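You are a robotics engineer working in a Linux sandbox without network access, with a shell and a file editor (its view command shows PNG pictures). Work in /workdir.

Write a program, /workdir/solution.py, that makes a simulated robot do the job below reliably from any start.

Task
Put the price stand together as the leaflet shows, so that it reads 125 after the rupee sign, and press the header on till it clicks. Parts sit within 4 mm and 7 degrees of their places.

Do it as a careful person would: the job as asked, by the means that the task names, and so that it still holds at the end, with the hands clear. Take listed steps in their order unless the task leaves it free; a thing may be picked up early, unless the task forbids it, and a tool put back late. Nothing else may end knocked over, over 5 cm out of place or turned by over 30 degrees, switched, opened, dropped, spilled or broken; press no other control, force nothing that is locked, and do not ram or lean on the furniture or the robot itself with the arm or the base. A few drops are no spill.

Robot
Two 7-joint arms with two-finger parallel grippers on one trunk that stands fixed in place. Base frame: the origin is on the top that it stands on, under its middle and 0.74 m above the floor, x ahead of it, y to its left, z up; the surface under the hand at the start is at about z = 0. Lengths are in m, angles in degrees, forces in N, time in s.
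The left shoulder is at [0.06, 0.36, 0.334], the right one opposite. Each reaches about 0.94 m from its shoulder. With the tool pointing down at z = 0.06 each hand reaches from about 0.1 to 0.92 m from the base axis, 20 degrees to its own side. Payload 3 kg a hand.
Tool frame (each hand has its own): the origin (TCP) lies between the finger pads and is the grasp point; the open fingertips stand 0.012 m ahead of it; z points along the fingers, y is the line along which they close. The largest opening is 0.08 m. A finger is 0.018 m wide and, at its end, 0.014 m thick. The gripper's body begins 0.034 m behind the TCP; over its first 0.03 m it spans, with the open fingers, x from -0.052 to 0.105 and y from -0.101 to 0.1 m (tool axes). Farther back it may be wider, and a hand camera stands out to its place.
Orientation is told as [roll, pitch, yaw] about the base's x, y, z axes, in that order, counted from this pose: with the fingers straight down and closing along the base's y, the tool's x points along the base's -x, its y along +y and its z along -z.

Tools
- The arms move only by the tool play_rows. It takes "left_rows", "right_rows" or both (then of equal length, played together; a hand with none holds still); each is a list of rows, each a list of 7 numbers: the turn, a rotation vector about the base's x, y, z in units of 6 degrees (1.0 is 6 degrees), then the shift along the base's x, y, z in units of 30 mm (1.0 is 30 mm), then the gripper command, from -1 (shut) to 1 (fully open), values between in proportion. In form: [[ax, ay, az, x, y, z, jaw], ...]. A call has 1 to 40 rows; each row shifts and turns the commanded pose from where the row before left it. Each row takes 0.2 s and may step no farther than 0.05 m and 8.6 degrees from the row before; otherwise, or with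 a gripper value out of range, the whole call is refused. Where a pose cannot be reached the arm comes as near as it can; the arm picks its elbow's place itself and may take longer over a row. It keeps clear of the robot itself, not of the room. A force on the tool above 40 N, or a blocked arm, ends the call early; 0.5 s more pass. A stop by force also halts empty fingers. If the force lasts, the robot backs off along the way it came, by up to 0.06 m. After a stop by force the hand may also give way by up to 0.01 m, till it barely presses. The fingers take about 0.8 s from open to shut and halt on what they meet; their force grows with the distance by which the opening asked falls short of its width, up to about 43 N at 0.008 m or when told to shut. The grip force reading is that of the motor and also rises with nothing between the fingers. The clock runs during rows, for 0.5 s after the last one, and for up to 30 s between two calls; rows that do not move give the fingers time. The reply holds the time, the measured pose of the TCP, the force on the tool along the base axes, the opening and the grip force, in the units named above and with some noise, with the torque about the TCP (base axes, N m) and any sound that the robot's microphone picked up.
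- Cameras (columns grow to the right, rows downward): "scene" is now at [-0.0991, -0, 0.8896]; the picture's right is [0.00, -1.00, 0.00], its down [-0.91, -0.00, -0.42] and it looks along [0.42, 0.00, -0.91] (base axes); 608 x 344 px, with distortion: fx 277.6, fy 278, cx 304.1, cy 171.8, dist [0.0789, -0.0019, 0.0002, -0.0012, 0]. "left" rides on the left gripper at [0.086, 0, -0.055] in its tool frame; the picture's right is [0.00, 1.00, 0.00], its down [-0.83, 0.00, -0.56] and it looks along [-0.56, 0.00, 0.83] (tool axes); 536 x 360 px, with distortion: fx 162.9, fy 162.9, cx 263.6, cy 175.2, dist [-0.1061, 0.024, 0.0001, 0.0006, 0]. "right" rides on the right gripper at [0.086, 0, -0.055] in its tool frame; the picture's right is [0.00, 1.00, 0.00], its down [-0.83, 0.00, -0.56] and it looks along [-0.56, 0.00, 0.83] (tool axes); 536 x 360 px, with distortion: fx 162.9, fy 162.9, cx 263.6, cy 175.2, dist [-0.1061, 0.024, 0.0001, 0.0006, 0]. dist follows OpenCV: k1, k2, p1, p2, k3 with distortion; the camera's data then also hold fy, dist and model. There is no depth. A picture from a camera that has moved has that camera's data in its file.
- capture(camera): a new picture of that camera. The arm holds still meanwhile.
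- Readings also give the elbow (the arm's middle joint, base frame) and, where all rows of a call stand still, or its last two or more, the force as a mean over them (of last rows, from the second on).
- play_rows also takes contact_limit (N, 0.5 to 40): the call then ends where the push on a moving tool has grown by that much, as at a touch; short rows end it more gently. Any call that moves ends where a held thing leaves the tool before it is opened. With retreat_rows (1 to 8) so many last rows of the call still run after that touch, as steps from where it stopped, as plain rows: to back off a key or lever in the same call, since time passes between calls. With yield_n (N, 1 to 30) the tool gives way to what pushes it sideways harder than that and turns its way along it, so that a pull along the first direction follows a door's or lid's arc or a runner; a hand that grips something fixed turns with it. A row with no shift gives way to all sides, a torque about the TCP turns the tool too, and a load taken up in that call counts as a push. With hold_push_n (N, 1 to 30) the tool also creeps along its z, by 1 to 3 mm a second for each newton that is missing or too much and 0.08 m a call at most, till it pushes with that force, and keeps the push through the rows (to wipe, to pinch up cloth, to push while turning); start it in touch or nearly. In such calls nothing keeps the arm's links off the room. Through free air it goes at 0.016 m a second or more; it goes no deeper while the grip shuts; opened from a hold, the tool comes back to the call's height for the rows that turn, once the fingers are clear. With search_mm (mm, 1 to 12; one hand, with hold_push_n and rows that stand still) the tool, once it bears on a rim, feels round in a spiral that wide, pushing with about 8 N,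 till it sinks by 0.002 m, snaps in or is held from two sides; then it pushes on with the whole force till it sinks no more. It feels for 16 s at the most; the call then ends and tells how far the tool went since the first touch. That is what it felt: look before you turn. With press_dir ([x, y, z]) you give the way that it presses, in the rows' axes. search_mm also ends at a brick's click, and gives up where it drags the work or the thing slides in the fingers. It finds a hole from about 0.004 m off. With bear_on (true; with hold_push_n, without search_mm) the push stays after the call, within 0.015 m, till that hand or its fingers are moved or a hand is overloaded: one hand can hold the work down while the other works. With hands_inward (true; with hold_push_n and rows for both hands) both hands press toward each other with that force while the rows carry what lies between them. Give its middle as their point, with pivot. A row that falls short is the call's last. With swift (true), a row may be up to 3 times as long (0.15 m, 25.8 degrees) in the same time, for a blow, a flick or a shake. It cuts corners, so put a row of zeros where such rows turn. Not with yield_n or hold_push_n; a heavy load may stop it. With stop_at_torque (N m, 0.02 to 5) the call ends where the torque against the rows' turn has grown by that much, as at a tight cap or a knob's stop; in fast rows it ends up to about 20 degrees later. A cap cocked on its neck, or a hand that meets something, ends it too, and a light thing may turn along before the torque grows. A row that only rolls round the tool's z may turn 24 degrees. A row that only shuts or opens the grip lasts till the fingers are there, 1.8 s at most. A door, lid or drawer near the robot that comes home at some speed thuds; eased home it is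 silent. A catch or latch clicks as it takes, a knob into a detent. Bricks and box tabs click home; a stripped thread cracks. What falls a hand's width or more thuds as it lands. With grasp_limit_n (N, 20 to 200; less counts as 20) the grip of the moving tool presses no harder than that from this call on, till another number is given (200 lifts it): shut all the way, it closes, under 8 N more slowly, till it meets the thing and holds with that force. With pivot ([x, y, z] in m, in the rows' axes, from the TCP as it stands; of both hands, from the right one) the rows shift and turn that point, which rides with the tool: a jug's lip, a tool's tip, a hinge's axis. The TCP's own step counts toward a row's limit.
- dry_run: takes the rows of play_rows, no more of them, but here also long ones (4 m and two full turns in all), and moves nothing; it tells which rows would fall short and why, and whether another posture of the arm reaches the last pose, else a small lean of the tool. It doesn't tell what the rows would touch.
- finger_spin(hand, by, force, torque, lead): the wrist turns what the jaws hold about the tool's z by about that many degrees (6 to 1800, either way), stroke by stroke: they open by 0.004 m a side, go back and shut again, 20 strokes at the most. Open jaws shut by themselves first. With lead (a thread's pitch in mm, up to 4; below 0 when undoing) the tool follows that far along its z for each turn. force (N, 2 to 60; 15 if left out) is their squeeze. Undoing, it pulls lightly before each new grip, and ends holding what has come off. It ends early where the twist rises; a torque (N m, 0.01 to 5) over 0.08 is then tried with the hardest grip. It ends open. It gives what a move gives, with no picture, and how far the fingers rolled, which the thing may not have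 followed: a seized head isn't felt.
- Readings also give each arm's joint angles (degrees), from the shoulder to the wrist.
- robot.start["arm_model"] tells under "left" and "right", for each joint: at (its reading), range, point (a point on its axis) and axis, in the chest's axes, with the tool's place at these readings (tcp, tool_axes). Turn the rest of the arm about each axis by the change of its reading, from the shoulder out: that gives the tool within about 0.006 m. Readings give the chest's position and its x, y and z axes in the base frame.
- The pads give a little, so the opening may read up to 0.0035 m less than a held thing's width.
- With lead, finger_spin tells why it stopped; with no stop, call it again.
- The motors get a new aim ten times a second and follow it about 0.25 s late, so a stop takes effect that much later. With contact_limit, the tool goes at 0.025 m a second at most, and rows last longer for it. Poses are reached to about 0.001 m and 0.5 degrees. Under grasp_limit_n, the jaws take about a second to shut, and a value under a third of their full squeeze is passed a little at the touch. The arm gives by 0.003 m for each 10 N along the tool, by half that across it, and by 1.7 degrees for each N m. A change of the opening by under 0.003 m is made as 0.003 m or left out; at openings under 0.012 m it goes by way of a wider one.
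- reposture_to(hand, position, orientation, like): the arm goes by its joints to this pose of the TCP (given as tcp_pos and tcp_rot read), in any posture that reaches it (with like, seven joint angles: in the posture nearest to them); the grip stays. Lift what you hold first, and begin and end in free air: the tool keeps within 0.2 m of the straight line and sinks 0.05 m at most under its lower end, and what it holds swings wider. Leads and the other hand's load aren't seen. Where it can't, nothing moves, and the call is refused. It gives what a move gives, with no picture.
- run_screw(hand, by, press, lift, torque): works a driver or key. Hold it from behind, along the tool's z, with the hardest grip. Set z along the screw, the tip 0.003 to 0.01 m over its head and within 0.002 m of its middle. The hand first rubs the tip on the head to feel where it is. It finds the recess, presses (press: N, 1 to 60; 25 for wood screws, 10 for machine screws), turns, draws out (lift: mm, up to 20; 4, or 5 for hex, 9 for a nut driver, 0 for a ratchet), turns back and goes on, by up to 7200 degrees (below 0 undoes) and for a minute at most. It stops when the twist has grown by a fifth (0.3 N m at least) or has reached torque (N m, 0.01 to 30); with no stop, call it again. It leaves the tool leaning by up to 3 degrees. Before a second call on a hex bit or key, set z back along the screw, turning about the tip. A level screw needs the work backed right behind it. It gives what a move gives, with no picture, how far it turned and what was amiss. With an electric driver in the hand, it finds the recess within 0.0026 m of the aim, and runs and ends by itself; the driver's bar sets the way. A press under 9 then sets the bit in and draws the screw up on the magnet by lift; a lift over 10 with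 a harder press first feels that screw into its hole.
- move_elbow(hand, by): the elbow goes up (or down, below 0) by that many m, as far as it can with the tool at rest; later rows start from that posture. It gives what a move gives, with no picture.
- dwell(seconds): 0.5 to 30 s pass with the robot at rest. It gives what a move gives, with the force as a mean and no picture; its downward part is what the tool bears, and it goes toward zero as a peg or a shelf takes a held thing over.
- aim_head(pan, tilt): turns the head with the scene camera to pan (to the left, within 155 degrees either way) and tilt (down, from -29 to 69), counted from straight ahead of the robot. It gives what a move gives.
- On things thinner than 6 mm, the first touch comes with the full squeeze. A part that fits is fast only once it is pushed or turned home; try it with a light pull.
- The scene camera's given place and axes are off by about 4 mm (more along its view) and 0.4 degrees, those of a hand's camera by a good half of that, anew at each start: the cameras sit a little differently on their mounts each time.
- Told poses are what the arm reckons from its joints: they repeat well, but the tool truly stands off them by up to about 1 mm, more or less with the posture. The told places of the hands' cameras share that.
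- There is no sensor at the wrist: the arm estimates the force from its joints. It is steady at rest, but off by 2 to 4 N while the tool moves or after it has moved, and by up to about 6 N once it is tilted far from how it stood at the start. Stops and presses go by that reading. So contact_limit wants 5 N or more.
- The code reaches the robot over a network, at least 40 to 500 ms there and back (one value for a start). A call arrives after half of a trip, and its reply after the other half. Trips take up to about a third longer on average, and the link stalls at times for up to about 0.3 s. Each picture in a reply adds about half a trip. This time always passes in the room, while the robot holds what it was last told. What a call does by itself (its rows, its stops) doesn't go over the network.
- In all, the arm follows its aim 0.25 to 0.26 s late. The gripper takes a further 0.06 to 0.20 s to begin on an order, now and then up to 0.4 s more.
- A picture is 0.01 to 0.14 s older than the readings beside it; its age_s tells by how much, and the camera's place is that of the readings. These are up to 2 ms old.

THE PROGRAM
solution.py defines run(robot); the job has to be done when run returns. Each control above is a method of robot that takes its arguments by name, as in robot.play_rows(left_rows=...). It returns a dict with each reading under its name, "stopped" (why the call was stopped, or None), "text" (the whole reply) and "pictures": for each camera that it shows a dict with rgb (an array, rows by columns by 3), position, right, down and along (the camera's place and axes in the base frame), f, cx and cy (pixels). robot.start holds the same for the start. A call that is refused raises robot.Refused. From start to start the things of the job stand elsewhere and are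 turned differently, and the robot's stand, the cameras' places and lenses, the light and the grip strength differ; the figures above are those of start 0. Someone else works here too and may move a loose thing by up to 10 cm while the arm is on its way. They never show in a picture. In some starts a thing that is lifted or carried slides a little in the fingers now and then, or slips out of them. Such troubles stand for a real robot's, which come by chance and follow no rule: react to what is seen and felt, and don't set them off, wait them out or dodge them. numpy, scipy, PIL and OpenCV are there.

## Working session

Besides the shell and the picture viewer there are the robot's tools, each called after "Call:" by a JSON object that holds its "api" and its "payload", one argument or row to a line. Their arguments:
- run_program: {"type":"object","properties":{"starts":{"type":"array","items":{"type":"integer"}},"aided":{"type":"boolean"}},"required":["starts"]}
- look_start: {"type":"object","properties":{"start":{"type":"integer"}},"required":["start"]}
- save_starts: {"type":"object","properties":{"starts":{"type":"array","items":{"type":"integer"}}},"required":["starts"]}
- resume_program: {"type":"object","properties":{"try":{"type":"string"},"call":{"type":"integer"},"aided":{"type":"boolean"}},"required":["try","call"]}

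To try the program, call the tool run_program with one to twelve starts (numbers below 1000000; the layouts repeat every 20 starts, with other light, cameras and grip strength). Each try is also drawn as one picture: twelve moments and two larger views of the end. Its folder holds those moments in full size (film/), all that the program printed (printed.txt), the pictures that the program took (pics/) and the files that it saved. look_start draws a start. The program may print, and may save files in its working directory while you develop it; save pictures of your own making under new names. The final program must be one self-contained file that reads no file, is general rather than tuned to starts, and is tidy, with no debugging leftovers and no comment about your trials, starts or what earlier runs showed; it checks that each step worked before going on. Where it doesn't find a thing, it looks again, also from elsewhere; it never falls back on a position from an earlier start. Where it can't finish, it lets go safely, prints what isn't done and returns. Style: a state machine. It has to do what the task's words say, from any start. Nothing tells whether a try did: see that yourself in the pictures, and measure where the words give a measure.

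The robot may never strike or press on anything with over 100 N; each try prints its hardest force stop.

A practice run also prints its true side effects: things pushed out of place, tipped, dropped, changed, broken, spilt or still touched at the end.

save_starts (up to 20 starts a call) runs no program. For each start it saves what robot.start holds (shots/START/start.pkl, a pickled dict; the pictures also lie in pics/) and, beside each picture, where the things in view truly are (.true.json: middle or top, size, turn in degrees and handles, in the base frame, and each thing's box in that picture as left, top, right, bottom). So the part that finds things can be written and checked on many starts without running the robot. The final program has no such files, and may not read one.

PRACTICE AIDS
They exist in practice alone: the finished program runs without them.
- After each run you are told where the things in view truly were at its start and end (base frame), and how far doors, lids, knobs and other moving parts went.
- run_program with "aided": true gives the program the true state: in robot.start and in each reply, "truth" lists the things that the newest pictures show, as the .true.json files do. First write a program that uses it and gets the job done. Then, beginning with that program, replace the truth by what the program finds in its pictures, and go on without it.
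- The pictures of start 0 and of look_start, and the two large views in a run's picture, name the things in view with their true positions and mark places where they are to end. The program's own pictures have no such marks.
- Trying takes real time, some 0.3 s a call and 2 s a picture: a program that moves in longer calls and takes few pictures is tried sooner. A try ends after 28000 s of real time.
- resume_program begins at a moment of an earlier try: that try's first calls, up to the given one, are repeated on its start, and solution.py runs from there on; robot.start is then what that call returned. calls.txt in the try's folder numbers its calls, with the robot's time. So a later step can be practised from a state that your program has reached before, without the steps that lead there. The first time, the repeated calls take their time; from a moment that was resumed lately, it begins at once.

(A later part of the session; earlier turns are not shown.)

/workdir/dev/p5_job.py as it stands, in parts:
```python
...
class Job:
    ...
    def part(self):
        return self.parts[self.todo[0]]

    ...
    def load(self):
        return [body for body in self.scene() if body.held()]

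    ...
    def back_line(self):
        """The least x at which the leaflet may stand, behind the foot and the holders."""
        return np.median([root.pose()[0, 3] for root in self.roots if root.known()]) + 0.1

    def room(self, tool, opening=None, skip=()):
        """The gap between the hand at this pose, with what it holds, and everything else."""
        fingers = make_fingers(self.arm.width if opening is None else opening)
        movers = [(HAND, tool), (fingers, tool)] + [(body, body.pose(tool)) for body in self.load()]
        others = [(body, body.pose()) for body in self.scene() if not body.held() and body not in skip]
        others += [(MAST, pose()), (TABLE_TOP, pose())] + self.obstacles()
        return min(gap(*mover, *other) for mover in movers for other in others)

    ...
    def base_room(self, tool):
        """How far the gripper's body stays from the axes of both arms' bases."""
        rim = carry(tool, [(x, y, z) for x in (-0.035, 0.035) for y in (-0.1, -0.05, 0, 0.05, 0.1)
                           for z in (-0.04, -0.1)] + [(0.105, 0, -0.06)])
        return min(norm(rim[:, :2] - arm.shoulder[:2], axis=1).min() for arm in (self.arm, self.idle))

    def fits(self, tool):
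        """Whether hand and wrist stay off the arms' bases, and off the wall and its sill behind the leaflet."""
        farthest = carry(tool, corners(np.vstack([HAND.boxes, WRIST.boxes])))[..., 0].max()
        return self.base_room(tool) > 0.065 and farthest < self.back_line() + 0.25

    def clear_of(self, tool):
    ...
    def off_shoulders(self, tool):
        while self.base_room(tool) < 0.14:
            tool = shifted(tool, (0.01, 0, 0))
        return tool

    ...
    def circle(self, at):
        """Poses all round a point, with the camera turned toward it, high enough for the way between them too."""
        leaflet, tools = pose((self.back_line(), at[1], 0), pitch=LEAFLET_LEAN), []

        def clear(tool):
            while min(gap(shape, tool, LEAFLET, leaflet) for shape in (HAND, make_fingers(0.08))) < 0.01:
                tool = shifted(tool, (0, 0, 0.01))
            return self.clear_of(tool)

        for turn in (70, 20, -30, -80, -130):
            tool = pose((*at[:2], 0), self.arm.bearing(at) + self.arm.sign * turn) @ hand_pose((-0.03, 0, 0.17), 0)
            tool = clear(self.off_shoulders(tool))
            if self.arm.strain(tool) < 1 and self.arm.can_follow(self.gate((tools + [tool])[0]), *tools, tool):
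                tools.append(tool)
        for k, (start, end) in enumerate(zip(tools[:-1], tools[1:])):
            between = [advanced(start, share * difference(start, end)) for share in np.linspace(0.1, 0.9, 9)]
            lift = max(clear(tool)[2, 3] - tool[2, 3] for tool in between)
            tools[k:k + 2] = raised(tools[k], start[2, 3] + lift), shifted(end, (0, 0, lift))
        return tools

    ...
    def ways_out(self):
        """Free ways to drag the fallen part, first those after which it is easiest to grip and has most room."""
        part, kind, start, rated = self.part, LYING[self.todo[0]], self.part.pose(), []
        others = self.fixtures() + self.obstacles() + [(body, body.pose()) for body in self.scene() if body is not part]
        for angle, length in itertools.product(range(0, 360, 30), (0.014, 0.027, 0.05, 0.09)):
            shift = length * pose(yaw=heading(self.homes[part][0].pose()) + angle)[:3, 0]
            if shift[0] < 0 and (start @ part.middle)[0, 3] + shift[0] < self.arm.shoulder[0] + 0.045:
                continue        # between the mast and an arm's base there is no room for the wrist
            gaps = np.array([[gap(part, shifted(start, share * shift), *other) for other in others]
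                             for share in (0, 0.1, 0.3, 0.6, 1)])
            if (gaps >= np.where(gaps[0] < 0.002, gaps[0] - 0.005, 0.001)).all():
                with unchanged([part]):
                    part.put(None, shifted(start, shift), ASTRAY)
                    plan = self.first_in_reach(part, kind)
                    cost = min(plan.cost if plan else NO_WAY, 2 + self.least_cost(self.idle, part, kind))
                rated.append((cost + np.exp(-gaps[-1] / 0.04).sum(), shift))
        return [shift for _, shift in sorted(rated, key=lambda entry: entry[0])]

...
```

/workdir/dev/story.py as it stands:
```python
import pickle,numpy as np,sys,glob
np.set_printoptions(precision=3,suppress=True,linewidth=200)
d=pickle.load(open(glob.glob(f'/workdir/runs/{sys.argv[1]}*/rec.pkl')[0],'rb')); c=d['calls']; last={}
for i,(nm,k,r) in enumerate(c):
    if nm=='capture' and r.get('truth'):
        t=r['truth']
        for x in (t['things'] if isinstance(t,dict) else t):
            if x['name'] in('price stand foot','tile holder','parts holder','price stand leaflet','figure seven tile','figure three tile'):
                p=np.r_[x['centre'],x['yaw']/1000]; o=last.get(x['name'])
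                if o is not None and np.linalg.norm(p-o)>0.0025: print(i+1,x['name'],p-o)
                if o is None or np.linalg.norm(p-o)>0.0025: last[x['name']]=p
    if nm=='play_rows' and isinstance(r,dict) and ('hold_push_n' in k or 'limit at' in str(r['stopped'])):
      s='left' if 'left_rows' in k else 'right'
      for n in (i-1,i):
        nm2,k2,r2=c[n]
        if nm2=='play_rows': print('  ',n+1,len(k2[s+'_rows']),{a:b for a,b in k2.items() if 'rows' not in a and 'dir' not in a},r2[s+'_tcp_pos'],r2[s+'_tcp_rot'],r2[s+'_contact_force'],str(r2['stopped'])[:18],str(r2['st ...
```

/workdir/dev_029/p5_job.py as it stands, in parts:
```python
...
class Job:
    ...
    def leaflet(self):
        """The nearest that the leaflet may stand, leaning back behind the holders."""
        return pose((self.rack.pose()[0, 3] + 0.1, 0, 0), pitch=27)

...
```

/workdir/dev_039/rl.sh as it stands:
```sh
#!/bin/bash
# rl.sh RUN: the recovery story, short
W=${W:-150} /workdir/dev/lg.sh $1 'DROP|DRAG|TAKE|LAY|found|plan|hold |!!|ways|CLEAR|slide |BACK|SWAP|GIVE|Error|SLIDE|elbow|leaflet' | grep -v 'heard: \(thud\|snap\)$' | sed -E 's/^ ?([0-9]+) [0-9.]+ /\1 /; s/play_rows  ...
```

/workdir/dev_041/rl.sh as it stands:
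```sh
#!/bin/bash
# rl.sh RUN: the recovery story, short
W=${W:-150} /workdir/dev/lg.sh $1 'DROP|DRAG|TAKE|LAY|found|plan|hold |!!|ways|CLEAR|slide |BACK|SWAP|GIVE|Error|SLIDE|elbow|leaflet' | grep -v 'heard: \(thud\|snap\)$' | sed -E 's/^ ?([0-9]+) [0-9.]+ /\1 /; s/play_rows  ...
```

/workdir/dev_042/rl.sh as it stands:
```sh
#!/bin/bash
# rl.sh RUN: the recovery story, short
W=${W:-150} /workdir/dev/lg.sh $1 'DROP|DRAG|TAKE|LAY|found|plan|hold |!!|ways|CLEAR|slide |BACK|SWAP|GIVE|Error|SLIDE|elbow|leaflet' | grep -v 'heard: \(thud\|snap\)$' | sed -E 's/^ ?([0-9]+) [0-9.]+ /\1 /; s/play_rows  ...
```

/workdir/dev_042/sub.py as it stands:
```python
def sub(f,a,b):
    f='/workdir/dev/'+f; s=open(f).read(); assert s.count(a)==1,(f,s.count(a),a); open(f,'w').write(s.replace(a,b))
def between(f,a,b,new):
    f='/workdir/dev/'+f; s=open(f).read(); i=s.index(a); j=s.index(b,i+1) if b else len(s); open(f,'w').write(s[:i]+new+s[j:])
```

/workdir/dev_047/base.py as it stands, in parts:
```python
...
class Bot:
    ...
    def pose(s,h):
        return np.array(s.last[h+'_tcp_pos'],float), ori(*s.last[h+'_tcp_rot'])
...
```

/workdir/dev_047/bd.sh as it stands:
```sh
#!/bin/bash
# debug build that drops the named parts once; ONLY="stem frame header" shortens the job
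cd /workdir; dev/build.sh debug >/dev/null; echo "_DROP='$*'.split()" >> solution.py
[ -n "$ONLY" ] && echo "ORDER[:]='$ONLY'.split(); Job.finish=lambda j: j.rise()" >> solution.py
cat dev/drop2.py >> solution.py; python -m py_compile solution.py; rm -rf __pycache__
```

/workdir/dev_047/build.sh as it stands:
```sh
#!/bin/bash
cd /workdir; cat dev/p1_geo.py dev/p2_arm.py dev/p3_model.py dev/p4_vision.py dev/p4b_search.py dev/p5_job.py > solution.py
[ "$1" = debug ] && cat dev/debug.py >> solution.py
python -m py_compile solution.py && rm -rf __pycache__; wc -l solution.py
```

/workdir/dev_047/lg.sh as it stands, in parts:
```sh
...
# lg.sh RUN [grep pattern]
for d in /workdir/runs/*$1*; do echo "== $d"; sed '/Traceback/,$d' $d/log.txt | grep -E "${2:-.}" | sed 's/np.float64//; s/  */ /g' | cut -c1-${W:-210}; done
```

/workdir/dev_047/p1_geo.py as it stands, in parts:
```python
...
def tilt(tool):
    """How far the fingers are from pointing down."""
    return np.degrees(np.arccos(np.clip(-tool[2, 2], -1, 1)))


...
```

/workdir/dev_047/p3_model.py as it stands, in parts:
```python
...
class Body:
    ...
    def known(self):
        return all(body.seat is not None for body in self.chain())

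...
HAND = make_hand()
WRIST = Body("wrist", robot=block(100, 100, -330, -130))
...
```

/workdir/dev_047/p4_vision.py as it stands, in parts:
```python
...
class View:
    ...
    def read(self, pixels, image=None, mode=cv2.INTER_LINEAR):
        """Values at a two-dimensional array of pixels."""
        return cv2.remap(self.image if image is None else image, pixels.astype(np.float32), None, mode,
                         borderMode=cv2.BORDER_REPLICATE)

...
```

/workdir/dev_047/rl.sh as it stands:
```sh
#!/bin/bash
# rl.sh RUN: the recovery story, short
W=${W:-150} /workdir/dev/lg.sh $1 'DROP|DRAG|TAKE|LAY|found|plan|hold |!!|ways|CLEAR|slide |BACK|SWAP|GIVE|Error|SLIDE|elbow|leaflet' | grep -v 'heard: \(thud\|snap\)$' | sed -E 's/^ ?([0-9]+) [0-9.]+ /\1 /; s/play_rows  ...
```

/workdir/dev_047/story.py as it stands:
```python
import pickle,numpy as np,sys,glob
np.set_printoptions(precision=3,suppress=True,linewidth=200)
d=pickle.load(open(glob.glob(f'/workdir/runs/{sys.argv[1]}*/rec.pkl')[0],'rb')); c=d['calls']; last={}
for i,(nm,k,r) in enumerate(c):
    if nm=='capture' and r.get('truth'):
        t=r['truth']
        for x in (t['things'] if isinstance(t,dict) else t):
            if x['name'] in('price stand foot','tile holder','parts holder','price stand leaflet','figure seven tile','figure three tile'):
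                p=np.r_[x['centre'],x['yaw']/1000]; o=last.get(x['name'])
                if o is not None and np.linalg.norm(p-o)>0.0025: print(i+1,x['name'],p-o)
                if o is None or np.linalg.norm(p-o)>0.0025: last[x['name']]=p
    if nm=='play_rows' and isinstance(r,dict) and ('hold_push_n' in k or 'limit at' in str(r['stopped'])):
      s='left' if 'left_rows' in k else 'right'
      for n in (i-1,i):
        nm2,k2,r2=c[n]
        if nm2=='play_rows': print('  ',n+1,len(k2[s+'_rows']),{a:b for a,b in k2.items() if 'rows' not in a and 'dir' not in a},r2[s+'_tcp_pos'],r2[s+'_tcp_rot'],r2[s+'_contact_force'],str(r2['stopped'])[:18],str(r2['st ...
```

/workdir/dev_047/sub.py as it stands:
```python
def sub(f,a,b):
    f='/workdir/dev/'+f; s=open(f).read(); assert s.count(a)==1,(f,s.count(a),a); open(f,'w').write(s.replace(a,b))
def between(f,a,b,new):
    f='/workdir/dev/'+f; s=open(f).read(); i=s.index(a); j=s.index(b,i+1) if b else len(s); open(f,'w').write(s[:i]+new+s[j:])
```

Call:
{"api": "run_program", "payload": {
  "starts": [440,442,444,447,449,451,455,458],
  "aided": true
}}

```text
start 440: the program ran to its end; ended at 970 s after 675 calls; force stops 0; side effects: none; picture: runs/052_start440/film.png
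truly, at the start (base frame, m): price stand foot middle [0.293, 0.029, 0.023], turned -23.0 degrees; square stem middle [0.213, 0.269, 0.049], turned -83.0 degrees; price frame middle [0.345, 0.285, 0.057], turned -83.0 degrees; rupee sign tile middle [0.235, -0.211, 0.043], turned -102.0 degrees; figure one tile middle [0.29, -0.289, 0.065], turned -102.0 degrees; figure two tile middle [0.317, -0.163, 0.065], turned -102.0 degrees; figure five tile middle [0.249, -0.149, 0.043], turned -102.0 degrees; offer header middle [0.271, 0.276, 0.053], turned -83.0 degrees; figure three tile middle [0.303, -0.226, 0.065], turned -102.0 degrees; price stand leaflet middle [0.502, 0.031, 0.133], turned -90.0 degrees; tile holder middle [0.269, -0.219, 0.02], turned -102.0 degrees; figure seven tile middle [0.221, -0.274, 0.043], turned -102.0 degrees; parts holder middle [0.281, 0.277, 0.017], turned -83.0 degrees
truly, at the end (base frame, m): price stand foot middle [0.293, 0.029, 0.023], turned -23.0 degrees; square stem middle [0.293, 0.029, 0.057], turned -113.0 degrees; price frame middle [0.293, 0.029, 0.118], turned -113.0 degrees; rupee sign tile middle [0.321, 0.096, 0.142], turned -113.0 degrees; figure one tile middle [0.302, 0.052, 0.142], turned -113.0 degrees; figure two tile middle [0.283, 0.008, 0.142], turned -113.0 degrees; figure five tile middle [0.264, -0.037, 0.142], turned -113.0 degrees; offer header middle [0.293, 0.029, 0.192], turned -113.0 degrees; rakhi packet middle [-0.035, -0.675, 0.009], turned -87.0 degrees
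Slipped out of the fingers: stem
Slipped out of the fingers: frame
Slipped out of the fingers: 1
Slipped out of the fingers: header
The header has clicked
Done: the stand reads rupee 1 2 5

start 442: the program ran to its end; ended at 1644 s after 1556 calls; force stops 0; side effects: none; picture: runs/052_start442/film.png
truly, at the start (base frame, m): price stand foot middle [0.226, 0.0, 0.023], turned 168.0 degrees; square stem middle [0.164, 0.261, 0.049], turned -93.0 degrees; price frame middle [0.296, 0.255, 0.057], turned -93.0 degrees; rupee sign tile middle [0.178, -0.209, 0.043], turned -91.0 degrees; figure one tile middle [0.248, -0.273, 0.065], turned -91.0 degrees; figure two tile middle [0.249, -0.145, 0.065], turned -91.0 degrees; figure five tile middle [0.179, -0.145, 0.043], turned -91.0 degrees; offer header middle [0.222, 0.258, 0.053], turned -93.0 degrees; price stand leaflet middle [0.473, -0.008, 0.133], turned -94.0 degrees; figure three tile middle [0.248, -0.209, 0.065], turned -91.0 degrees; parts holder middle [0.232, 0.258, 0.017], turned -93.0 degrees; tile holder middle [0.213, -0.209, 0.02], turned -91.0 degrees; figure seven tile middle [0.178, -0.273, 0.043], turned -91.0 degrees
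truly, at the end (base frame, m): price stand foot middle [0.266, 0.022, 0.023], turned 169.0 degrees; square stem middle [0.266, 0.022, 0.057], turned -11.0 degrees; price frame middle [0.266, 0.022, 0.118], turned -101.0 degrees; rupee sign tile middle [0.281, 0.093, 0.142], turned -101.0 degrees; figure one tile middle [0.271, 0.046, 0.142], turned -101.0 degrees; figure two tile middle [0.262, -0.002, 0.142], turned -101.0 degrees; figure five tile middle [0.252, -0.049, 0.142], turned -102.0 degrees; offer header middle [0.266, 0.022, 0.192], turned -101.0 degrees; rakhi packet middle [-0.085, -0.675, 0.009], turned -87.0 degrees
Slipped out of the fingers: stem
Slipped out of the fingers: frame
Slipped out of the fingers: 2
Slipped out of the fingers: header
The header has clicked
Done: the stand reads rupee 1 2 5

start 444: the program ran to its end; ended at 1324 s after 756 calls; force stops 0; side effects: stand frame was dropped, not set down; stand header was dropped, not set down; picture: runs/052_start444/film.png
truly, at the start (base frame, m): price stand foot middle [0.302, 0.027, 0.023], turned -63.0 degrees; square stem middle [0.263, 0.298, 0.049], turned -87.0 degrees; price frame middle [0.396, 0.305, 0.057], turned -87.0 degrees; rupee sign tile middle [0.29, -0.205, 0.043], turned -90.0 degrees; figure one tile middle [0.36, -0.269, 0.065], turned -90.0 degrees; figure two tile middle [0.36, -0.141, 0.065], turned -90.0 degrees; figure five tile middle [0.29, -0.141, 0.043], turned -90.0 degrees; offer header middle [0.321, 0.301, 0.053], turned -87.0 degrees; price stand leaflet middle [0.559, 0.112, 0.133], turned -94.0 degrees; figure three tile middle [0.36, -0.205, 0.065], turned -90.0 degrees; parts holder middle [0.331, 0.302, 0.017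], turned -87.0 degrees; figure seven tile middle [0.29, -0.269, 0.043], turned -90.0 degrees; tile holder middle [0.325, -0.205, 0.02], turned -90.0 degrees
truly, at the end (base frame, m): price stand foot middle [0.302, 0.027, 0.023], turned -63.0 degrees; square stem middle [0.302, 0.027, 0.057], turned -63.0 degrees; price frame middle [0.302, 0.027, 0.118], turned -63.0 degrees; rupee sign tile middle [0.269, 0.091, 0.142], turned -62.0 degrees; figure one tile middle [0.291, 0.048, 0.142], turned -63.0 degrees; figure two tile middle [0.313, 0.005, 0.142], turned -63.0 degrees; figure five tile middle [0.336, -0.037, 0.142], turned -63.0 degrees; offer header middle [0.302, 0.027, 0.192], turned -63.0 degrees; rakhi packet middle [0.015, -0.675, 0.009], turned -87.0 degrees
Slipped out of the fingers: stem
Slipped out of the fingers: frame
Slipped out of the fingers: rupee
Slipped out of the fingers: 5
Slipped out of the fingers: header
The header has clicked
Done: the stand reads rupee 1 2 5

start 447: the program ran to its end; ended at 1141 s after 686 calls; force stops 0; side effects: stand frame was dropped, not set down; stand header was dropped, not set down; picture: runs/052_start447/film.png
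truly, at the start (base frame, m): price stand foot middle [0.314, 0.045, 0.023], turned -75.0 degrees; square stem middle [0.262, 0.305, 0.049], turned -90.0 degrees; price frame middle [0.395, 0.305, 0.057], turned -90.0 degrees; rupee sign tile middle [0.293, -0.161, 0.043], turned -89.0 degrees; figure one tile middle [0.364, -0.223, 0.065], turned -89.0 degrees; figure two tile middle [0.361, -0.095, 0.065], turned -89.0 degrees; figure five tile middle [0.291, -0.097, 0.043], turned -89.0 degrees; offer header middle [0.32, 0.305, 0.053], turned -90.0 degrees; figure three tile middle [0.363, -0.159, 0.065], turned -89.0 degrees; price stand leaflet middle [0.588, 0.018, 0.133], turned -83.0 degrees; parts holder middle [0.33, 0.305, 0.017], turned -90.0 degrees; tile holder middle [0.328, -0.16, 0.02], turned -89.0 degrees; figure seven tile middle [0.294, -0.225, 0.043], turned -89.0 degrees
truly, at the end (base frame, m): price stand foot middle [0.314, 0.045, 0.023], turned -75.0 degrees; square stem middle [0.314, 0.045, 0.057], turned -165.0 degrees; price frame middle [0.314, 0.045, 0.118], turned -75.0 degrees; rupee sign tile middle [0.295, 0.115, 0.142], turned -75.0 degrees; figure one tile middle [0.307, 0.069, 0.142], turned -75.0 degrees; figure two tile middle [0.32, 0.022, 0.142], turned -75.0 degrees; figure five tile middle [0.332, -0.024, 0.142], turned -75.0 degrees; offer header middle [0.314, 0.045, 0.192], turned -75.0 degrees; rakhi packet middle [0.015, -0.625, 0.009], turned -87.0 degrees
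Slipped out of the fingers: stem
Slipped out of the fingers: frame
Slipped out of the fingers: rupee
Slipped out of the fingers: header
The header has clicked
Done: the stand reads rupee 1 2 5

start 449: the program ran to its end; ended at 1755 s after 1350 calls; force stops 0; side effects: none; picture: runs/052_start449/film.png
truly, at the start (base frame, m): price stand foot middle [0.263, 0.1, 0.023], turned 21.0 degrees; square stem middle [0.258, 0.354, 0.049], turned -94.0 degrees; price frame middle [0.39, 0.345, 0.057], turned -94.0 degrees; rupee sign tile middle [0.295, -0.108, 0.043], turned -86.0 degrees; figure one tile middle [0.369, -0.167, 0.065], turned -86.0 degrees; figure two tile middle [0.361, -0.039, 0.065], turned -86.0 degrees; figure five tile middle [0.291, -0.044, 0.043], turned -86.0 degrees; offer header middle [0.316, 0.35, 0.053], turned -94.0 degrees; price stand leaflet middle [0.583, 0.22, 0.133], turned -84.0 degrees; parts holder middle [0.326, 0.349, 0.017], turned -94.0 degrees; figure three tile middle [0.365, -0.103, 0.065], turned -86.0 degrees; tile holder middle [0.33, -0.105, 0.02], turned -86.0 degrees; figure seven tile middle [0.3, -0.172, 0.043], turned -86.0 degrees
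truly, at the end (base frame, m): price stand foot middle [0.263, 0.1, 0.023], turned 21.0 degrees; square stem middle [0.263, 0.1, 0.057], turned 21.0 degrees; price frame middle [0.263, 0.1, 0.118], turned -68.0 degrees; rupee sign tile middle [0.237, 0.167, 0.142], turned -68.0 degrees; figure one tile middle [0.255, 0.123, 0.142], turned -68.0 degrees; figure two tile middle [0.272, 0.078, 0.142], turned -68.0 degrees; figure five tile middle [0.29, 0.033, 0.142], turned -69.0 degrees; offer header middle [0.263, 0.1, 0.192], turned -68.0 degrees
Slipped out of the fingers: stem
Slipped out of the fingers: frame
Slipped out of the fingers: 1
Slipped out of the fingers: header
The header has clicked
Done: the stand reads rupee 1 2 5

start 451: the program ran to its end; ended at 824 s after 550 calls; force stops 0; side effects: stand frame was dropped, not set down; stand header was dropped, not set down; picture: runs/052_start451/film.png
truly, at the start (base frame, m): price stand foot middle [0.246, 0.025, 0.023], turned -51.0 degrees; square stem middle [0.21, 0.252, 0.049], turned -75.0 degrees; price frame middle [0.338, 0.286, 0.057], turned -75.0 degrees; rupee sign tile middle [0.218, -0.207, 0.043], turned -101.0 degrees; figure one tile middle [0.274, -0.284, 0.065], turned -101.0 degrees; figure two tile middle [0.299, -0.158, 0.065], turned -101.0 degrees; figure five tile middle [0.231, -0.145, 0.043], turned -101.0 degrees; offer header middle [0.266, 0.267, 0.053], turned -75.0 degrees; price stand leaflet middle [0.536, 0.003, 0.133], turned -93.0 degrees; figure three tile middle [0.287, -0.221, 0.065], turned -101.0 degrees; parts holder middle [0.275, 0.269, 0.017], turned -75.0 degrees; tile holder middle [0.252, -0.214, 0.02], turned -101.0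 degrees; figure seven tile middle [0.205, -0.27, 0.043], turned -101.0 degrees
truly, at the end (base frame, m): price stand foot middle [0.249, 0.026, 0.023], turned -51.0 degrees; square stem middle [0.249, 0.026, 0.057], turned -51.0 degrees; price frame middle [0.249, 0.026, 0.118], turned -141.0 degrees; rupee sign tile middle [0.304, 0.072, 0.142], turned -141.0 degrees; figure one tile middle [0.267, 0.042, 0.142], turned -141.0 degrees; figure two tile middle [0.229, 0.011, 0.142], turned -141.0 degrees; figure five tile middle [0.192, -0.019, 0.142], turned -141.0 degrees; offer header middle [0.249, 0.026, 0.192], turned -141.0 degrees; rakhi packet middle [-0.035, -0.675, 0.009], turned -87.0 degrees
Slipped out of the fingers: stem
Slipped out of the fingers: frame
Slipped out of the fingers: 5
Slipped out of the fingers: header
The header has clicked
Done: the stand reads rupee 1 2 5

start 455: the program ran to its end; ended at 1229 s after 746 calls; force stops 0; side effects: stand header was dropped, not set down; stand frame was dropped, not set down; picture: runs/052_start455/film.png
truly, at the start (base frame, m): price stand foot middle [0.198, 0.027, 0.023], turned -49.0 degrees; square stem middle [0.159, 0.28, 0.049], turned -96.0 degrees; price frame middle [0.291, 0.266, 0.057], turned -96.0 degrees; rupee sign tile middle [0.182, -0.207, 0.043], turned -88.0 degrees; figure one tile middle [0.253, -0.269, 0.065], turned -88.0 degrees; figure two tile middle [0.25, -0.141, 0.065], turned -88.0 degrees; figure five tile middle [0.18, -0.143, 0.043], turned -88.0 degrees; offer header middle [0.216, 0.274, 0.053], turned -96.0 degrees; price stand leaflet middle [0.485, 0.057, 0.133], turned -97.0 degrees; figure three tile middle [0.252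, -0.205, 0.065], turned -88.0 degrees; parts holder middle [0.226, 0.273, 0.017], turned -96.0 degrees; tile holder middle [0.217, -0.206, 0.02], turned -88.0 degrees; figure seven tile middle [0.183, -0.271, 0.043], turned -88.0 degrees
truly, at the end (base frame, m): price frame middle [0.194, 0.025, 0.118], turned -139.0 degrees; rupee sign tile middle [0.249, 0.072, 0.142], turned -139.0 degrees; figure one tile middle [0.213, 0.041, 0.142], turned -139.0 degrees; offer header middle [0.194, 0.025, 0.192], turned 41.0 degrees; rakhi packet middle [-0.085, -0.675, 0.009], turned -87.0 degrees
Slipped out of the fingers: stem
Slipped out of the fingers: frame
Slipped out of the fingers: 1
Slipped out of the fingers: header
The header has clicked
Done: the stand reads rupee 1 2 5

start 458: the program ran to its end; ended at 1917 s after 2027 calls; force stops 4, the hardest at 44 N; side effects: none; picture: runs/052_start458/film.png
truly, at the start (base frame, m): price stand foot middle [0.163, -0.038, 0.023], turned 76.0 degrees; square stem middle [0.162, 0.231, 0.049], turned -88.0 degrees; price frame middle [0.295, 0.236, 0.057], turned -88.0 degrees; rupee sign tile middle [0.177, -0.258, 0.043], turned -95.0 degrees; figure one tile middle [0.241, -0.328, 0.065], turned -95.0 degrees; figure two tile middle [0.252, -0.201, 0.065], turned -95.0 degrees; figure five tile middle [0.183, -0.195, 0.043], turned -95.0 degrees; offer header middle [0.22, 0.233, 0.053], turned -88.0 degrees; price stand leaflet middle [0.431, -0.125, 0.133], turned -91.0 degrees; figure three tile middle [0.247, -0.265, 0.065], turned -95.0 degrees; tile holder middle [0.212, -0.262, 0.02], turned -95.0 degrees
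truly, at the end (base frame, m): price stand foot middle [0.162, -0.036, 0.023], turned 75.0 degrees; square stem middle [0.162, -0.036, 0.057], turned 75.0 degrees; price frame middle [0.162, -0.036, 0.118], turned -105.0 degrees; rupee sign tile middle [0.181, 0.033, 0.142], turned -105.0 degrees; figure one tile middle [0.169, -0.013, 0.142], turned -105.0 degrees; figure two tile middle [0.156, -0.059, 0.142], turned -105.0 degrees; figure five tile middle [0.144, -0.107, 0.142], turned -105.0 degrees; offer header middle [0.505, 0.326, 0.006], turned -85.0 degrees; rakhi packet middle [-0.085, -0.725, 0.009], turned -87.0 degrees; parts holder middle [0.231, 0.233, 0.017], turned -87.0 degrees
Slipped out of the fingers: stem
Slipped out of the fingers: frame
Slipped out of the fingers: 5
Slipped out of the fingers: header
The arm was stopped: stopped in row 32 (left hand): the force on the tool passed its limit at 40 N (the readings are from after the stop); the commanded pose is now the measured one
The arm was stopped: stopped in row 7 (left hand): the force on the tool passed its limit at 40 N (the readings are from after the stop); the commanded pose is now the measured one
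The arm was stopped: stopped in row 34 (left hand): the force on the tool passed its limit at 40 N (the readings are from after the stop); the commanded pose is now the measured one
The arm was stopped: stopped in row 2 (left hand): the force on the tool passed its limit at 44 N (the readings are from after the stop); the commanded pose is now the measured one
Not done: header (getting clear did not succeed)
```

```bash
cd /workdir; grep -c leant runs/052_*/log.txt; dev/rl.sh 052_start458 | sed -n '/DROP header/,$p' | grep -v "dry\|plan . header None" | cut -c1-200 | head -70; python dev/story.py 052_start458 | tail -22
```

```text
runs/052_start440/log.txt:0
runs/052_start442/log.txt:2
runs/052_start444/log.txt:0
runs/052_start447/log.txt:0
runs/052_start449/log.txt:0
runs/052_start451/log.txt:0
runs/052_start455/log.txt:0
runs/052_start458/log.txt:0
1877 DROP header
1898 leaflet (array(-4., 5., 0.), 1)
1898 found q0.99 363.8 231.6 5.5 tilt 96 up1 truth (0.363, 0.232, 0.006, 96)
1898 DRAG header r 
1898 ways 75, 48, 89, 3, 41, 79, 42, 26
1929 leaflet None
1929 found q0.99 437.4 279.8 5.  tilt 96 up1 truth (0.436, 0.28, 0.006, 96)
1929 DRAG header r 
1929 ways 75, 48, 41, 79, 89, 3, 42, 26
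1942 SWAP_ARMS header r 
1963 !! {} STOP stopped in row 32 (left hand): the force on the tool passed its limit at 40 N (the readings are from after the stop);
1963 BACK_OFF header l 
1986 !! {} STOP stopped in row 7 (left hand): the force on the tool passed its limit at 40 N (the readings are from after the stop); 
1986 BACK_OFF header l 
2001 !! {} STOP stopped in row 34 (left hand): the force on the tool passed its limit at 40 N (the readings are from after the stop);
2001 BACK_OFF header l 
2026 !! {} STOP stopped in row 2 (left hand): the force on the tool passed its limit at 44 N (the readings are from after the stop); 
2026 BACK_OFF header l 
2026 GIVE_UP header l 
   1181 25 {'contact_limit': 6} [0.0896, 0.2032, 0.0419] [-2.1, -14.7, 119.6] [-1.3, -0.4, 1.0] stopped in row 12  ool changed by as much as was asked; the
   1182 15 {'hold_push_n': 8, 'contact_limit': 20} [0.0772, 0.1801, 0.0401] [-1.9, -14.9, 119.5] [-0.1, 1.4, 7.9] None 
   1349 25 {'contact_limit': 6} [0.1077, 0.1903, 0.0469] [-1.4, -0.7, 104.9] [-0.5, -0.6, 0.4] stopped in row 11  ool changed by as much as was asked; the
   1350 23 {'hold_push_n': 8, 'contact_limit': 20} [0.1086, 0.1422, 0.046] [-1.4, -0.8, 104.7] [-1.7, 1.8, 6.5] None 
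   1429 25 {'contact_limit': 6} [0.1643, -0.0384, 0.1197] [0.3, 0.3, -14.5] [-1.6, -0.7, -0.7] stopped in row 7 ( l changed by as much as was asked; the c
   1430 3 {'hold_push_n': 10, 'search_mm': 3} [0.1618, -0.0354, 0.0898] [-0.3, -0.4, -15.5] [1.8, -5.9, 8.3] None 
1569 figure three tile [0.021 0.036 0.    0.   ]
1569 tile holder [0.022 0.037 0.    0.   ]
1569 figure seven tile [0.021 0.036 0.    0.   ]
1763 figure three tile [ 0.016 -0.026  0.     0.   ]
1763 tile holder [ 0.015 -0.025  0.    -0.001]
1763 figure seven tile [ 0.014 -0.023  0.    -0.001]
   1908 24 {'contact_limit': 6} [0.3639, 0.2314, 0.0212] [-0.2, -0.1, 0.0] [0.1, -1.1, 0.5] stopped in row 16  ool changed by as much as was asked; the
   1909 36 {'hold_push_n': 8, 'contact_limit': 20} [0.4381, 0.2803, 0.0211] [0.0, -0.1, 0.1] [-2.8, -3.4, 8.4] None 
   1939 24 {'contact_limit': 6} [0.4427, 0.2044, 0.0213] [0.4, -0.5, 0.1] [0.0, -1.0, 1.0] stopped in row 15  ool changed by as much as was asked; the
   1940 36 {'hold_push_n': 8, 'contact_limit': 20} [0.5179, 0.2522, 0.0208] [0.4, -0.4, 0.0] [-4.0, -2.8, 7.8] None 
   1963 32 {} [0.4857, 0.3149, 0.3041] [-1.1, -0.3, 66.5] [1.0, 0.2, 0.1] stopped in row 32  ol passed its limit at 40 N (the reading
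   1986 8 {} [0.4702, 0.2573, 0.285] [1.6, -0.7, -76.7] [1.2, 0.5, 0.3] stopped in row 7 ( l passed its limit at 40 N (the readings
   2001 34 {} [0.4728, 0.3927, 0.3009] [-0.3, -0.3, 78.2] [0.4, -0.2, 0.1] stopped in row 34  ol passed its limit at 40 N (the reading
   2026 8 {} [0.4712, 0.361, 0.2804] [2.8, -0.9, -85.0] [0.6, 0.0, -0.2] stopped in row 2 ( l passed its limit at 44 N (the readings
```

View /workdir/runs/052_start455/film.png

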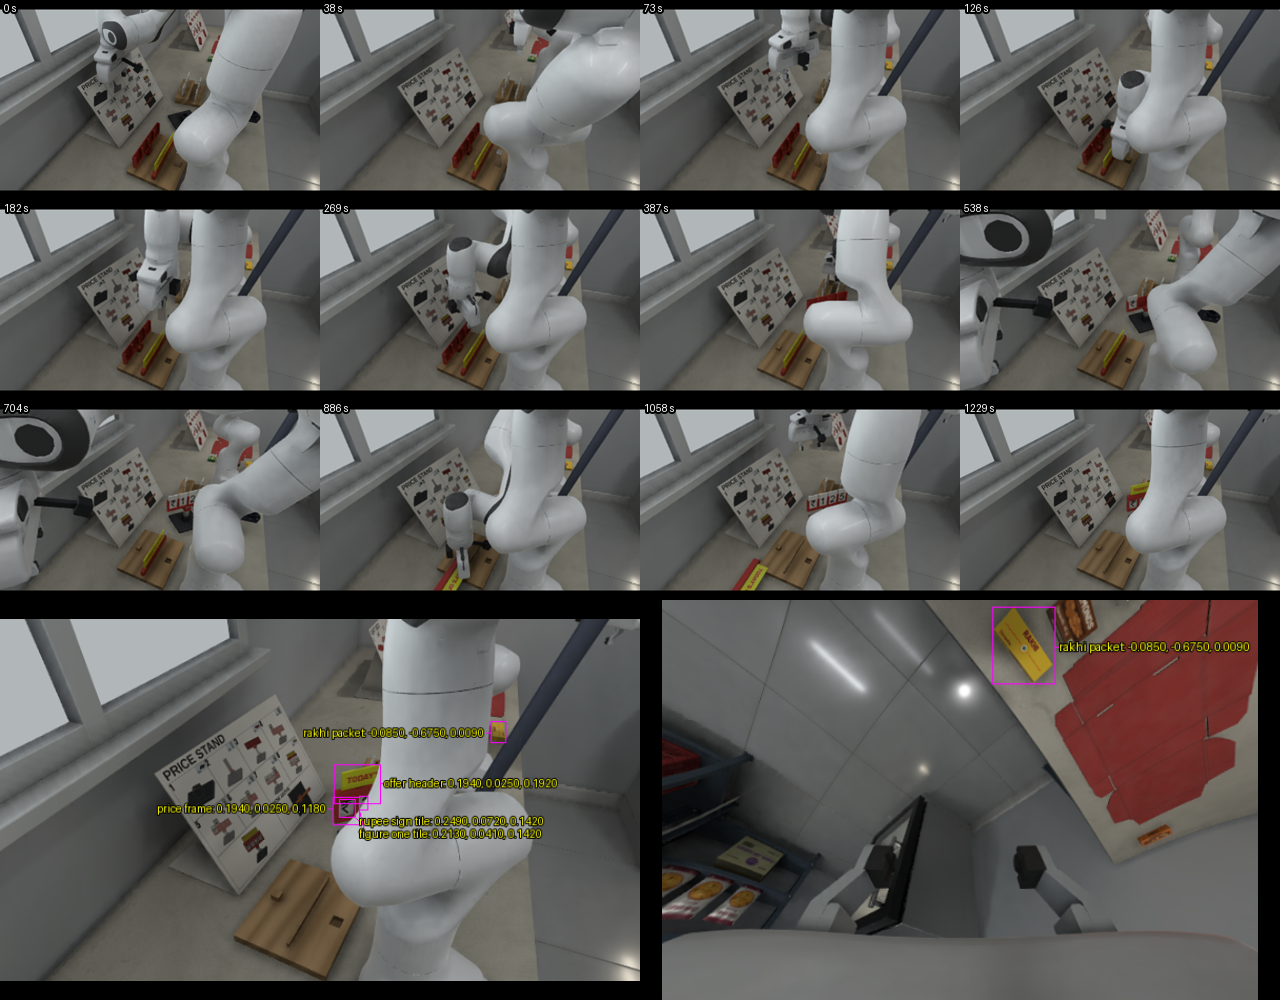

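```bash
cd /workdir; grep -n -B7 -A3 leant runs/052_start442/log.txt | sed 's/np.float64//; s/  */ /g' | cut -c1-330; python - <<'EOF'
import pickle
rec=pickle.load(open('/workdir/runs/052_start442/rec.pkl','rb'))
for i,(n,k,r) in enumerate(rec['calls']):
    if isinstance(r,dict) and 'leant' in r['text']:
        s='left' if 'left_rows' in k or k.get('hand')=='left' else 'right'
        for j in range(i-3,i+2):
            n2,k2,r2=rec['calls'][j]
            if isinstance(r2,dict) and s+'_tcp_pos' in r2: print(j+1,n2,len(k2.get(s+'_rows',[])),r2[s+'_tcp_pos'],r2[s+'_tcp_rot'],r2[s+'_joint angles'],r2[s+'_elbow'])
        print([l for l in r['text'].split('\n') if 'leant' in l or 'stopped' in l])
EOF
```

```text
922-1213 1101.4 found q0.84 [108.7 19.9 2.9] tilt 89 up1 truth ([0.108, 0.019, 0.003], 90)
923-1213 1101.4 CHOOSE ['2'] l 
924-1213 1101.4 DRAG ['2'] l 
925-1213 1101.4 ways [[1, 89], [45, 77], [0, 26], [6, -12]]
926-1220 1141.8 track True 3 2 s0.97 T[ 1.6 -0. 0.3]/0.3/t90
927-1220 1141.8 seen look_down 2 0.96 z 3.4
928-1221 1143.4 grip 0 0.0 F [-0.6 -0.4 -0.5]
929:1223 1148.5 !! play_rows {'contact_limit': 6} STOP the left wrist leant on something, up to 12 N | stopped in row 15 (left hand): touch
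930:1224 1156.5 !! play_rows {'hold_push_n': 8, 'press_dir': [0, 0, -1], 'contact_limit': 20} the left wrist leant on something, up to 11 N
931-1225 1158.1 SEARCH ['2'] l 
932-1232 1160.3 SWAP_ARMS ['2'] l 
933-1236 1172.2 !! move_elbow {'hand': 'left', 'by': 0.3} left hand out of reach, approached as far as the arm can: row 1
1221 play_rows 1 [0.1338, 0.0227, 0.0542] [0.0, 30.2, 0.1] [-63.1, -17.7, 135.6, 152.0, 63.4, 47.2, 15.3] [0.043, 0.1979, 0.617]
1222 play_rows 5 [0.1358, 0.0219, 0.0322] [0.0, 30.2, 0.0] [-66.6, -22.8, 139.7, 150.0, 68.2, 47.8, 11.1] [0.037, 0.173, 0.6009]
1223 play_rows 25 [0.1352, 0.0215, 0.0202] [0.0, 30.1, 0.1] [-67.2, -25.6, 141.0, 148.9, 71.0, 48.2, 9.1] [0.033, 0.161, 0.5909]
1224 play_rows 37 [0.1361, 0.1115, 0.0202] [-0.4, 30.2, -0.1] [-65.8, -20.3, 136.1, 161.2, 73.6, 44.6, -1.2] [0.044, 0.186, 0.6102]
['the left wrist leant on something, up to 12 N', "stopped in row 15 (left hand): the force on the tool changed by as much as was asked; the commanded pose now lies on the row's line, as far along as the tool got"]
1221 play_rows 1 [0.1338, 0.0227, 0.0542] [0.0, 30.2, 0.1] [-63.1, -17.7, 135.6, 152.0, 63.4, 47.2, 15.3] [0.043, 0.1979, 0.617]
1222 play_rows 5 [0.1358, 0.0219, 0.0322] [0.0, 30.2, 0.0] [-66.6, -22.8, 139.7, 150.0, 68.2, 47.8, 11.1] [0.037, 0.173, 0.6009]
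1223 play_rows 25 [0.1352, 0.0215, 0.0202] [0.0, 30.1, 0.1] [-67.2, -25.6, 141.0, 148.9, 71.0, 48.2, 9.1] [0.033, 0.161, 0.5909]
1224 play_rows 37 [0.1361, 0.1115, 0.0202] [-0.4, 30.2, -0.1] [-65.8, -20.3, 136.1, 161.2, 73.6, 44.6, -1.2] [0.044, 0.186, 0.6102]
1225 play_rows 5 [0.1357, 0.1123, 0.0583] [-0.3, 30.1, -0.1] [-60.4, -6.5, 126.8, 166.0, 57.9, 39.5, 11.1] [0.0758, 0.2542, 0.6419]
['the left wrist leant on something, up to 11 N']
```

```bash
cd /workdir; cat dev/layouts.py; dev/build.sh; time python dev/layouts.py > /tmp/lay_before.txt 2>&1; cat > /tmp/e.py <<'EOF'
exec(open('/workdir/dev/sub.py').read())
sub('p5_job.py','''        movers = [(HAND, tool), (fingers, tool)] + [(body, body.pose(tool)) for body in self.load()]
''','''        movers = [(HAND, tool), (fingers, tool)] + [(WRIST, tool)] * int(tilt(tool) > 10)
        movers += [(body, body.pose(tool)) for body in self.load()]
''')
sub('p5_job.py','''        return self.base_room(tool) > 0.065 and farthest < self.back_line() + 0.25
''','''        return self.base_room(tool) > 0.065 and farthest < self.wall()
''')
sub('p5_job.py','''    def room(self, tool,''','''    def wall(self):
        """The least x at which the wall's sill may begin, behind the leaflet."""
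        return self.back_line() + 0.245

    def room(self, tool,''')
sub('p5_job.py','''off the arms' bases, and off the wall and its sill behind the leaflet."""''','''off the arms' bases and off the wall."""''')
sub('p5_job.py','''            tool = clear(self.off_shoulders(tool))
''','''            tool[0, 3] = min(tool[0, 3], self.wall() - 0.12)
            tool = clear(self.off_shoulders(tool))
''')
sub('p5_job.py','''            if shift[0] < 0 and (start @ part.middle)[0, 3] + shift[0] < self.arm.shoulder[0] + 0.045:
                continue        # between the mast and an arm's base there is no room for the wrist
''','''            ahead = (start @ part.middle)[0, 3] + shift[0]
            if (ahead < self.arm.shoulder[0] + 0.045) if shift[0] < 0 else (ahead > self.wall() - 0.14):
                continue        # no room for the hand between the robot's bases, or by the wall
''')
EOF
python /tmp/e.py; dev/build.sh; python dev/layouts.py > /tmp/lay_after.txt 2>&1; diff /tmp/lay_before.txt /tmp/lay_after.txt; head -30 /tmp/lay_after.txt
```

```text
"""best plan per part and arm in every layout, without the robot"""
import sys,json,glob,pickle
exec(''.join(open(f'/workdir/dev/{f}.py').read() for f in('p1_geo','p2_arm','p3_model','p4_vision','p4b_search','p5_job')))
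class R: pass
def job_for(s):
    t={}
    for f in glob.glob(f'/workdir/shots/{s}/**/*.true.json',recursive=True):
        x=json.load(open(f)); t.update({y['name']:y for y in (x['things'] if isinstance(x,dict) else x)})
    t.setdefault('parts holder',dict(centre=[.212,.2],yaw=-90)); t.setdefault('tile holder',dict(centre=[.275,-.2],yaw=-90))
    r=R(); r.start=pickle.load(open(f'/workdir/shots/{s}/start.pkl','rb')); j=Job(r)
    for b,n in((j.foot,'price stand foot'),(j.board,'parts holder'),(j.rack,'tile holder')):
        h=t[n]['yaw']+90; b.put(None,pose((*t[n]['centre'][:2],0),wrap(h+7,90)-7 if b is j.foot else h),ON_TABLE)
    for tile,n in zip(j.tiles,['5','rupee','7','2','3','1']): tile.name=n; j.parts[n]=tile
    return j
if __name__=='__main__':
  import time; np.set_printoptions(precision=1,suppress=True)
  for s in sys.argv[1:]:
    s,*d=s.split(','); j=job_for(int(s)); t=time.time()
    if d: j.foot.seat=shifted(j.foot.seat,(float(d[0])/1e3,float(d[1])/1e3,0))
    c=j.outlook(ORDER); print(s,d,c,end=' ')
    if c.max()==NO_WAY:
        for costs,sh in j.rated_shifts(j.foot,ORDER):
            if (costs==NO_WAY).sum()<(c==NO_WAY).sum(): print('->',(sh*1e3).round(),costs,end=' '); break
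    print('%.0fs'%(time.time()-t),flush=True)
1903 solution.py
1910 solution.py
real	0m0.492s
user	0m0.599s
sys	0m0.021s
```

```bash
cd /workdir; export PYTHONDONTWRITEBYTECODE=1; python dev/layouts.py $(seq 0 19) | sed 's/ [0-9]*s$//' > /tmp/lay_after.txt 2>&1 & 
cd /workdir; sed 's#/workdir/dev/{f}#/workdir/dev_042/{f}#' dev/layouts.py > /tmp/layouts_old.py; python /tmp/layouts_old.py $(seq 0 19) | sed 's/ [0-9]*s$//' > /tmp/lay_before.txt 2>&1; wait; diff /tmp/lay_before.txt /tmp/lay_after.txt; echo; cat /tmp/lay_after.txt
```

```text
0 [] [0.6 0.2 0.3 0.2 0.1 1.6 0.1]
1 [] [0.3 0.4 0.5 0.4 0.3 0.3 0.4]
2 [] [2.5 0.  0.5 1.  6.  6.  1. ] -> [36. 21.  0.] [2.5 0.  0.4 1.  1.6 0.1 1. ]
3 [] [0.1 0.2 0.2 0.2 0.1 0.1 0.1]
4 [] [0.3 0.5 0.4 0.1 0.1 0.1 0.2]
5 [] [0.3 0.7 1.  0.2 0.2 0.2 0.5]
6 [] [0.2 0.1 0.3 0.2 0.7 0.2 0. ]
7 [] [0.4 0.4 0.4 0.  1.5 0.1 0.2]
8 [] [0.1 0.2 0.3 0.5 0.2 6.  0.1] -> [ 0. 42.  0.] [0.1 0.2 0.3 0.5 0.2 0.2 0.2]
9 [] [0.4 1.1 0.2 0.1 0.  1.1 0.7]
10 [] [2.7 0.6 0.4 0.3 0.3 0.2 1.6]
11 [] [0.5 0.4 0.4 0.4 0.3 0.3 0.4]
12 [] [0.8 0.3 0.4 0.3 0.2 0.2 0.3]
13 [] [0.1 0.  0.4 0.6 0.3 6.  0.1] -> [-25.  14.   0.] [0.1 0.  0.4 0.6 0.3 0.3 0.2]
14 [] [0.1 0.  0.6 0.1 0.9 0.5 0. ]
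15 [] [2.7 0.3 0.7 0.8 0.3 0.3 2.3]
16 [] [0.2 0.2 0.3 0.7 0.2 6.  0.2] -> [-29.   0.   0.] [0.2 0.2 0.3 0.6 0.2 0.2 0.2]
17 [] [0.3 0.3 0.9 0.1 0.  0.4 0.2]
18 [] [0.4 0.6 2.5 2.3 0.  0.  0.2]
19 [] [0.7 0.1 6.  0.8 0.1 0.6 0.1] -> [-21. -36.   0.] [0.7 0.1 1.2 0.3 0.  0.  0.1]
```

```bash
cd /workdir; cat > /tmp/e.py <<'EOF'
exec(open('/workdir/dev/sub.py').read())
sub('p5_job.py','return np.median([root.pose()[0, 3] for root in self.roots if root.known()]) + 0.1','return np.median([root.pose()[0, 3] - self.slid[root][0] for root in self.roots if root.known()]) + 0.1')
EOF
python /tmp/e.py; cp -r dev dev_052; dev/bd.sh stem frame tile header
```

```text
(no output)
```

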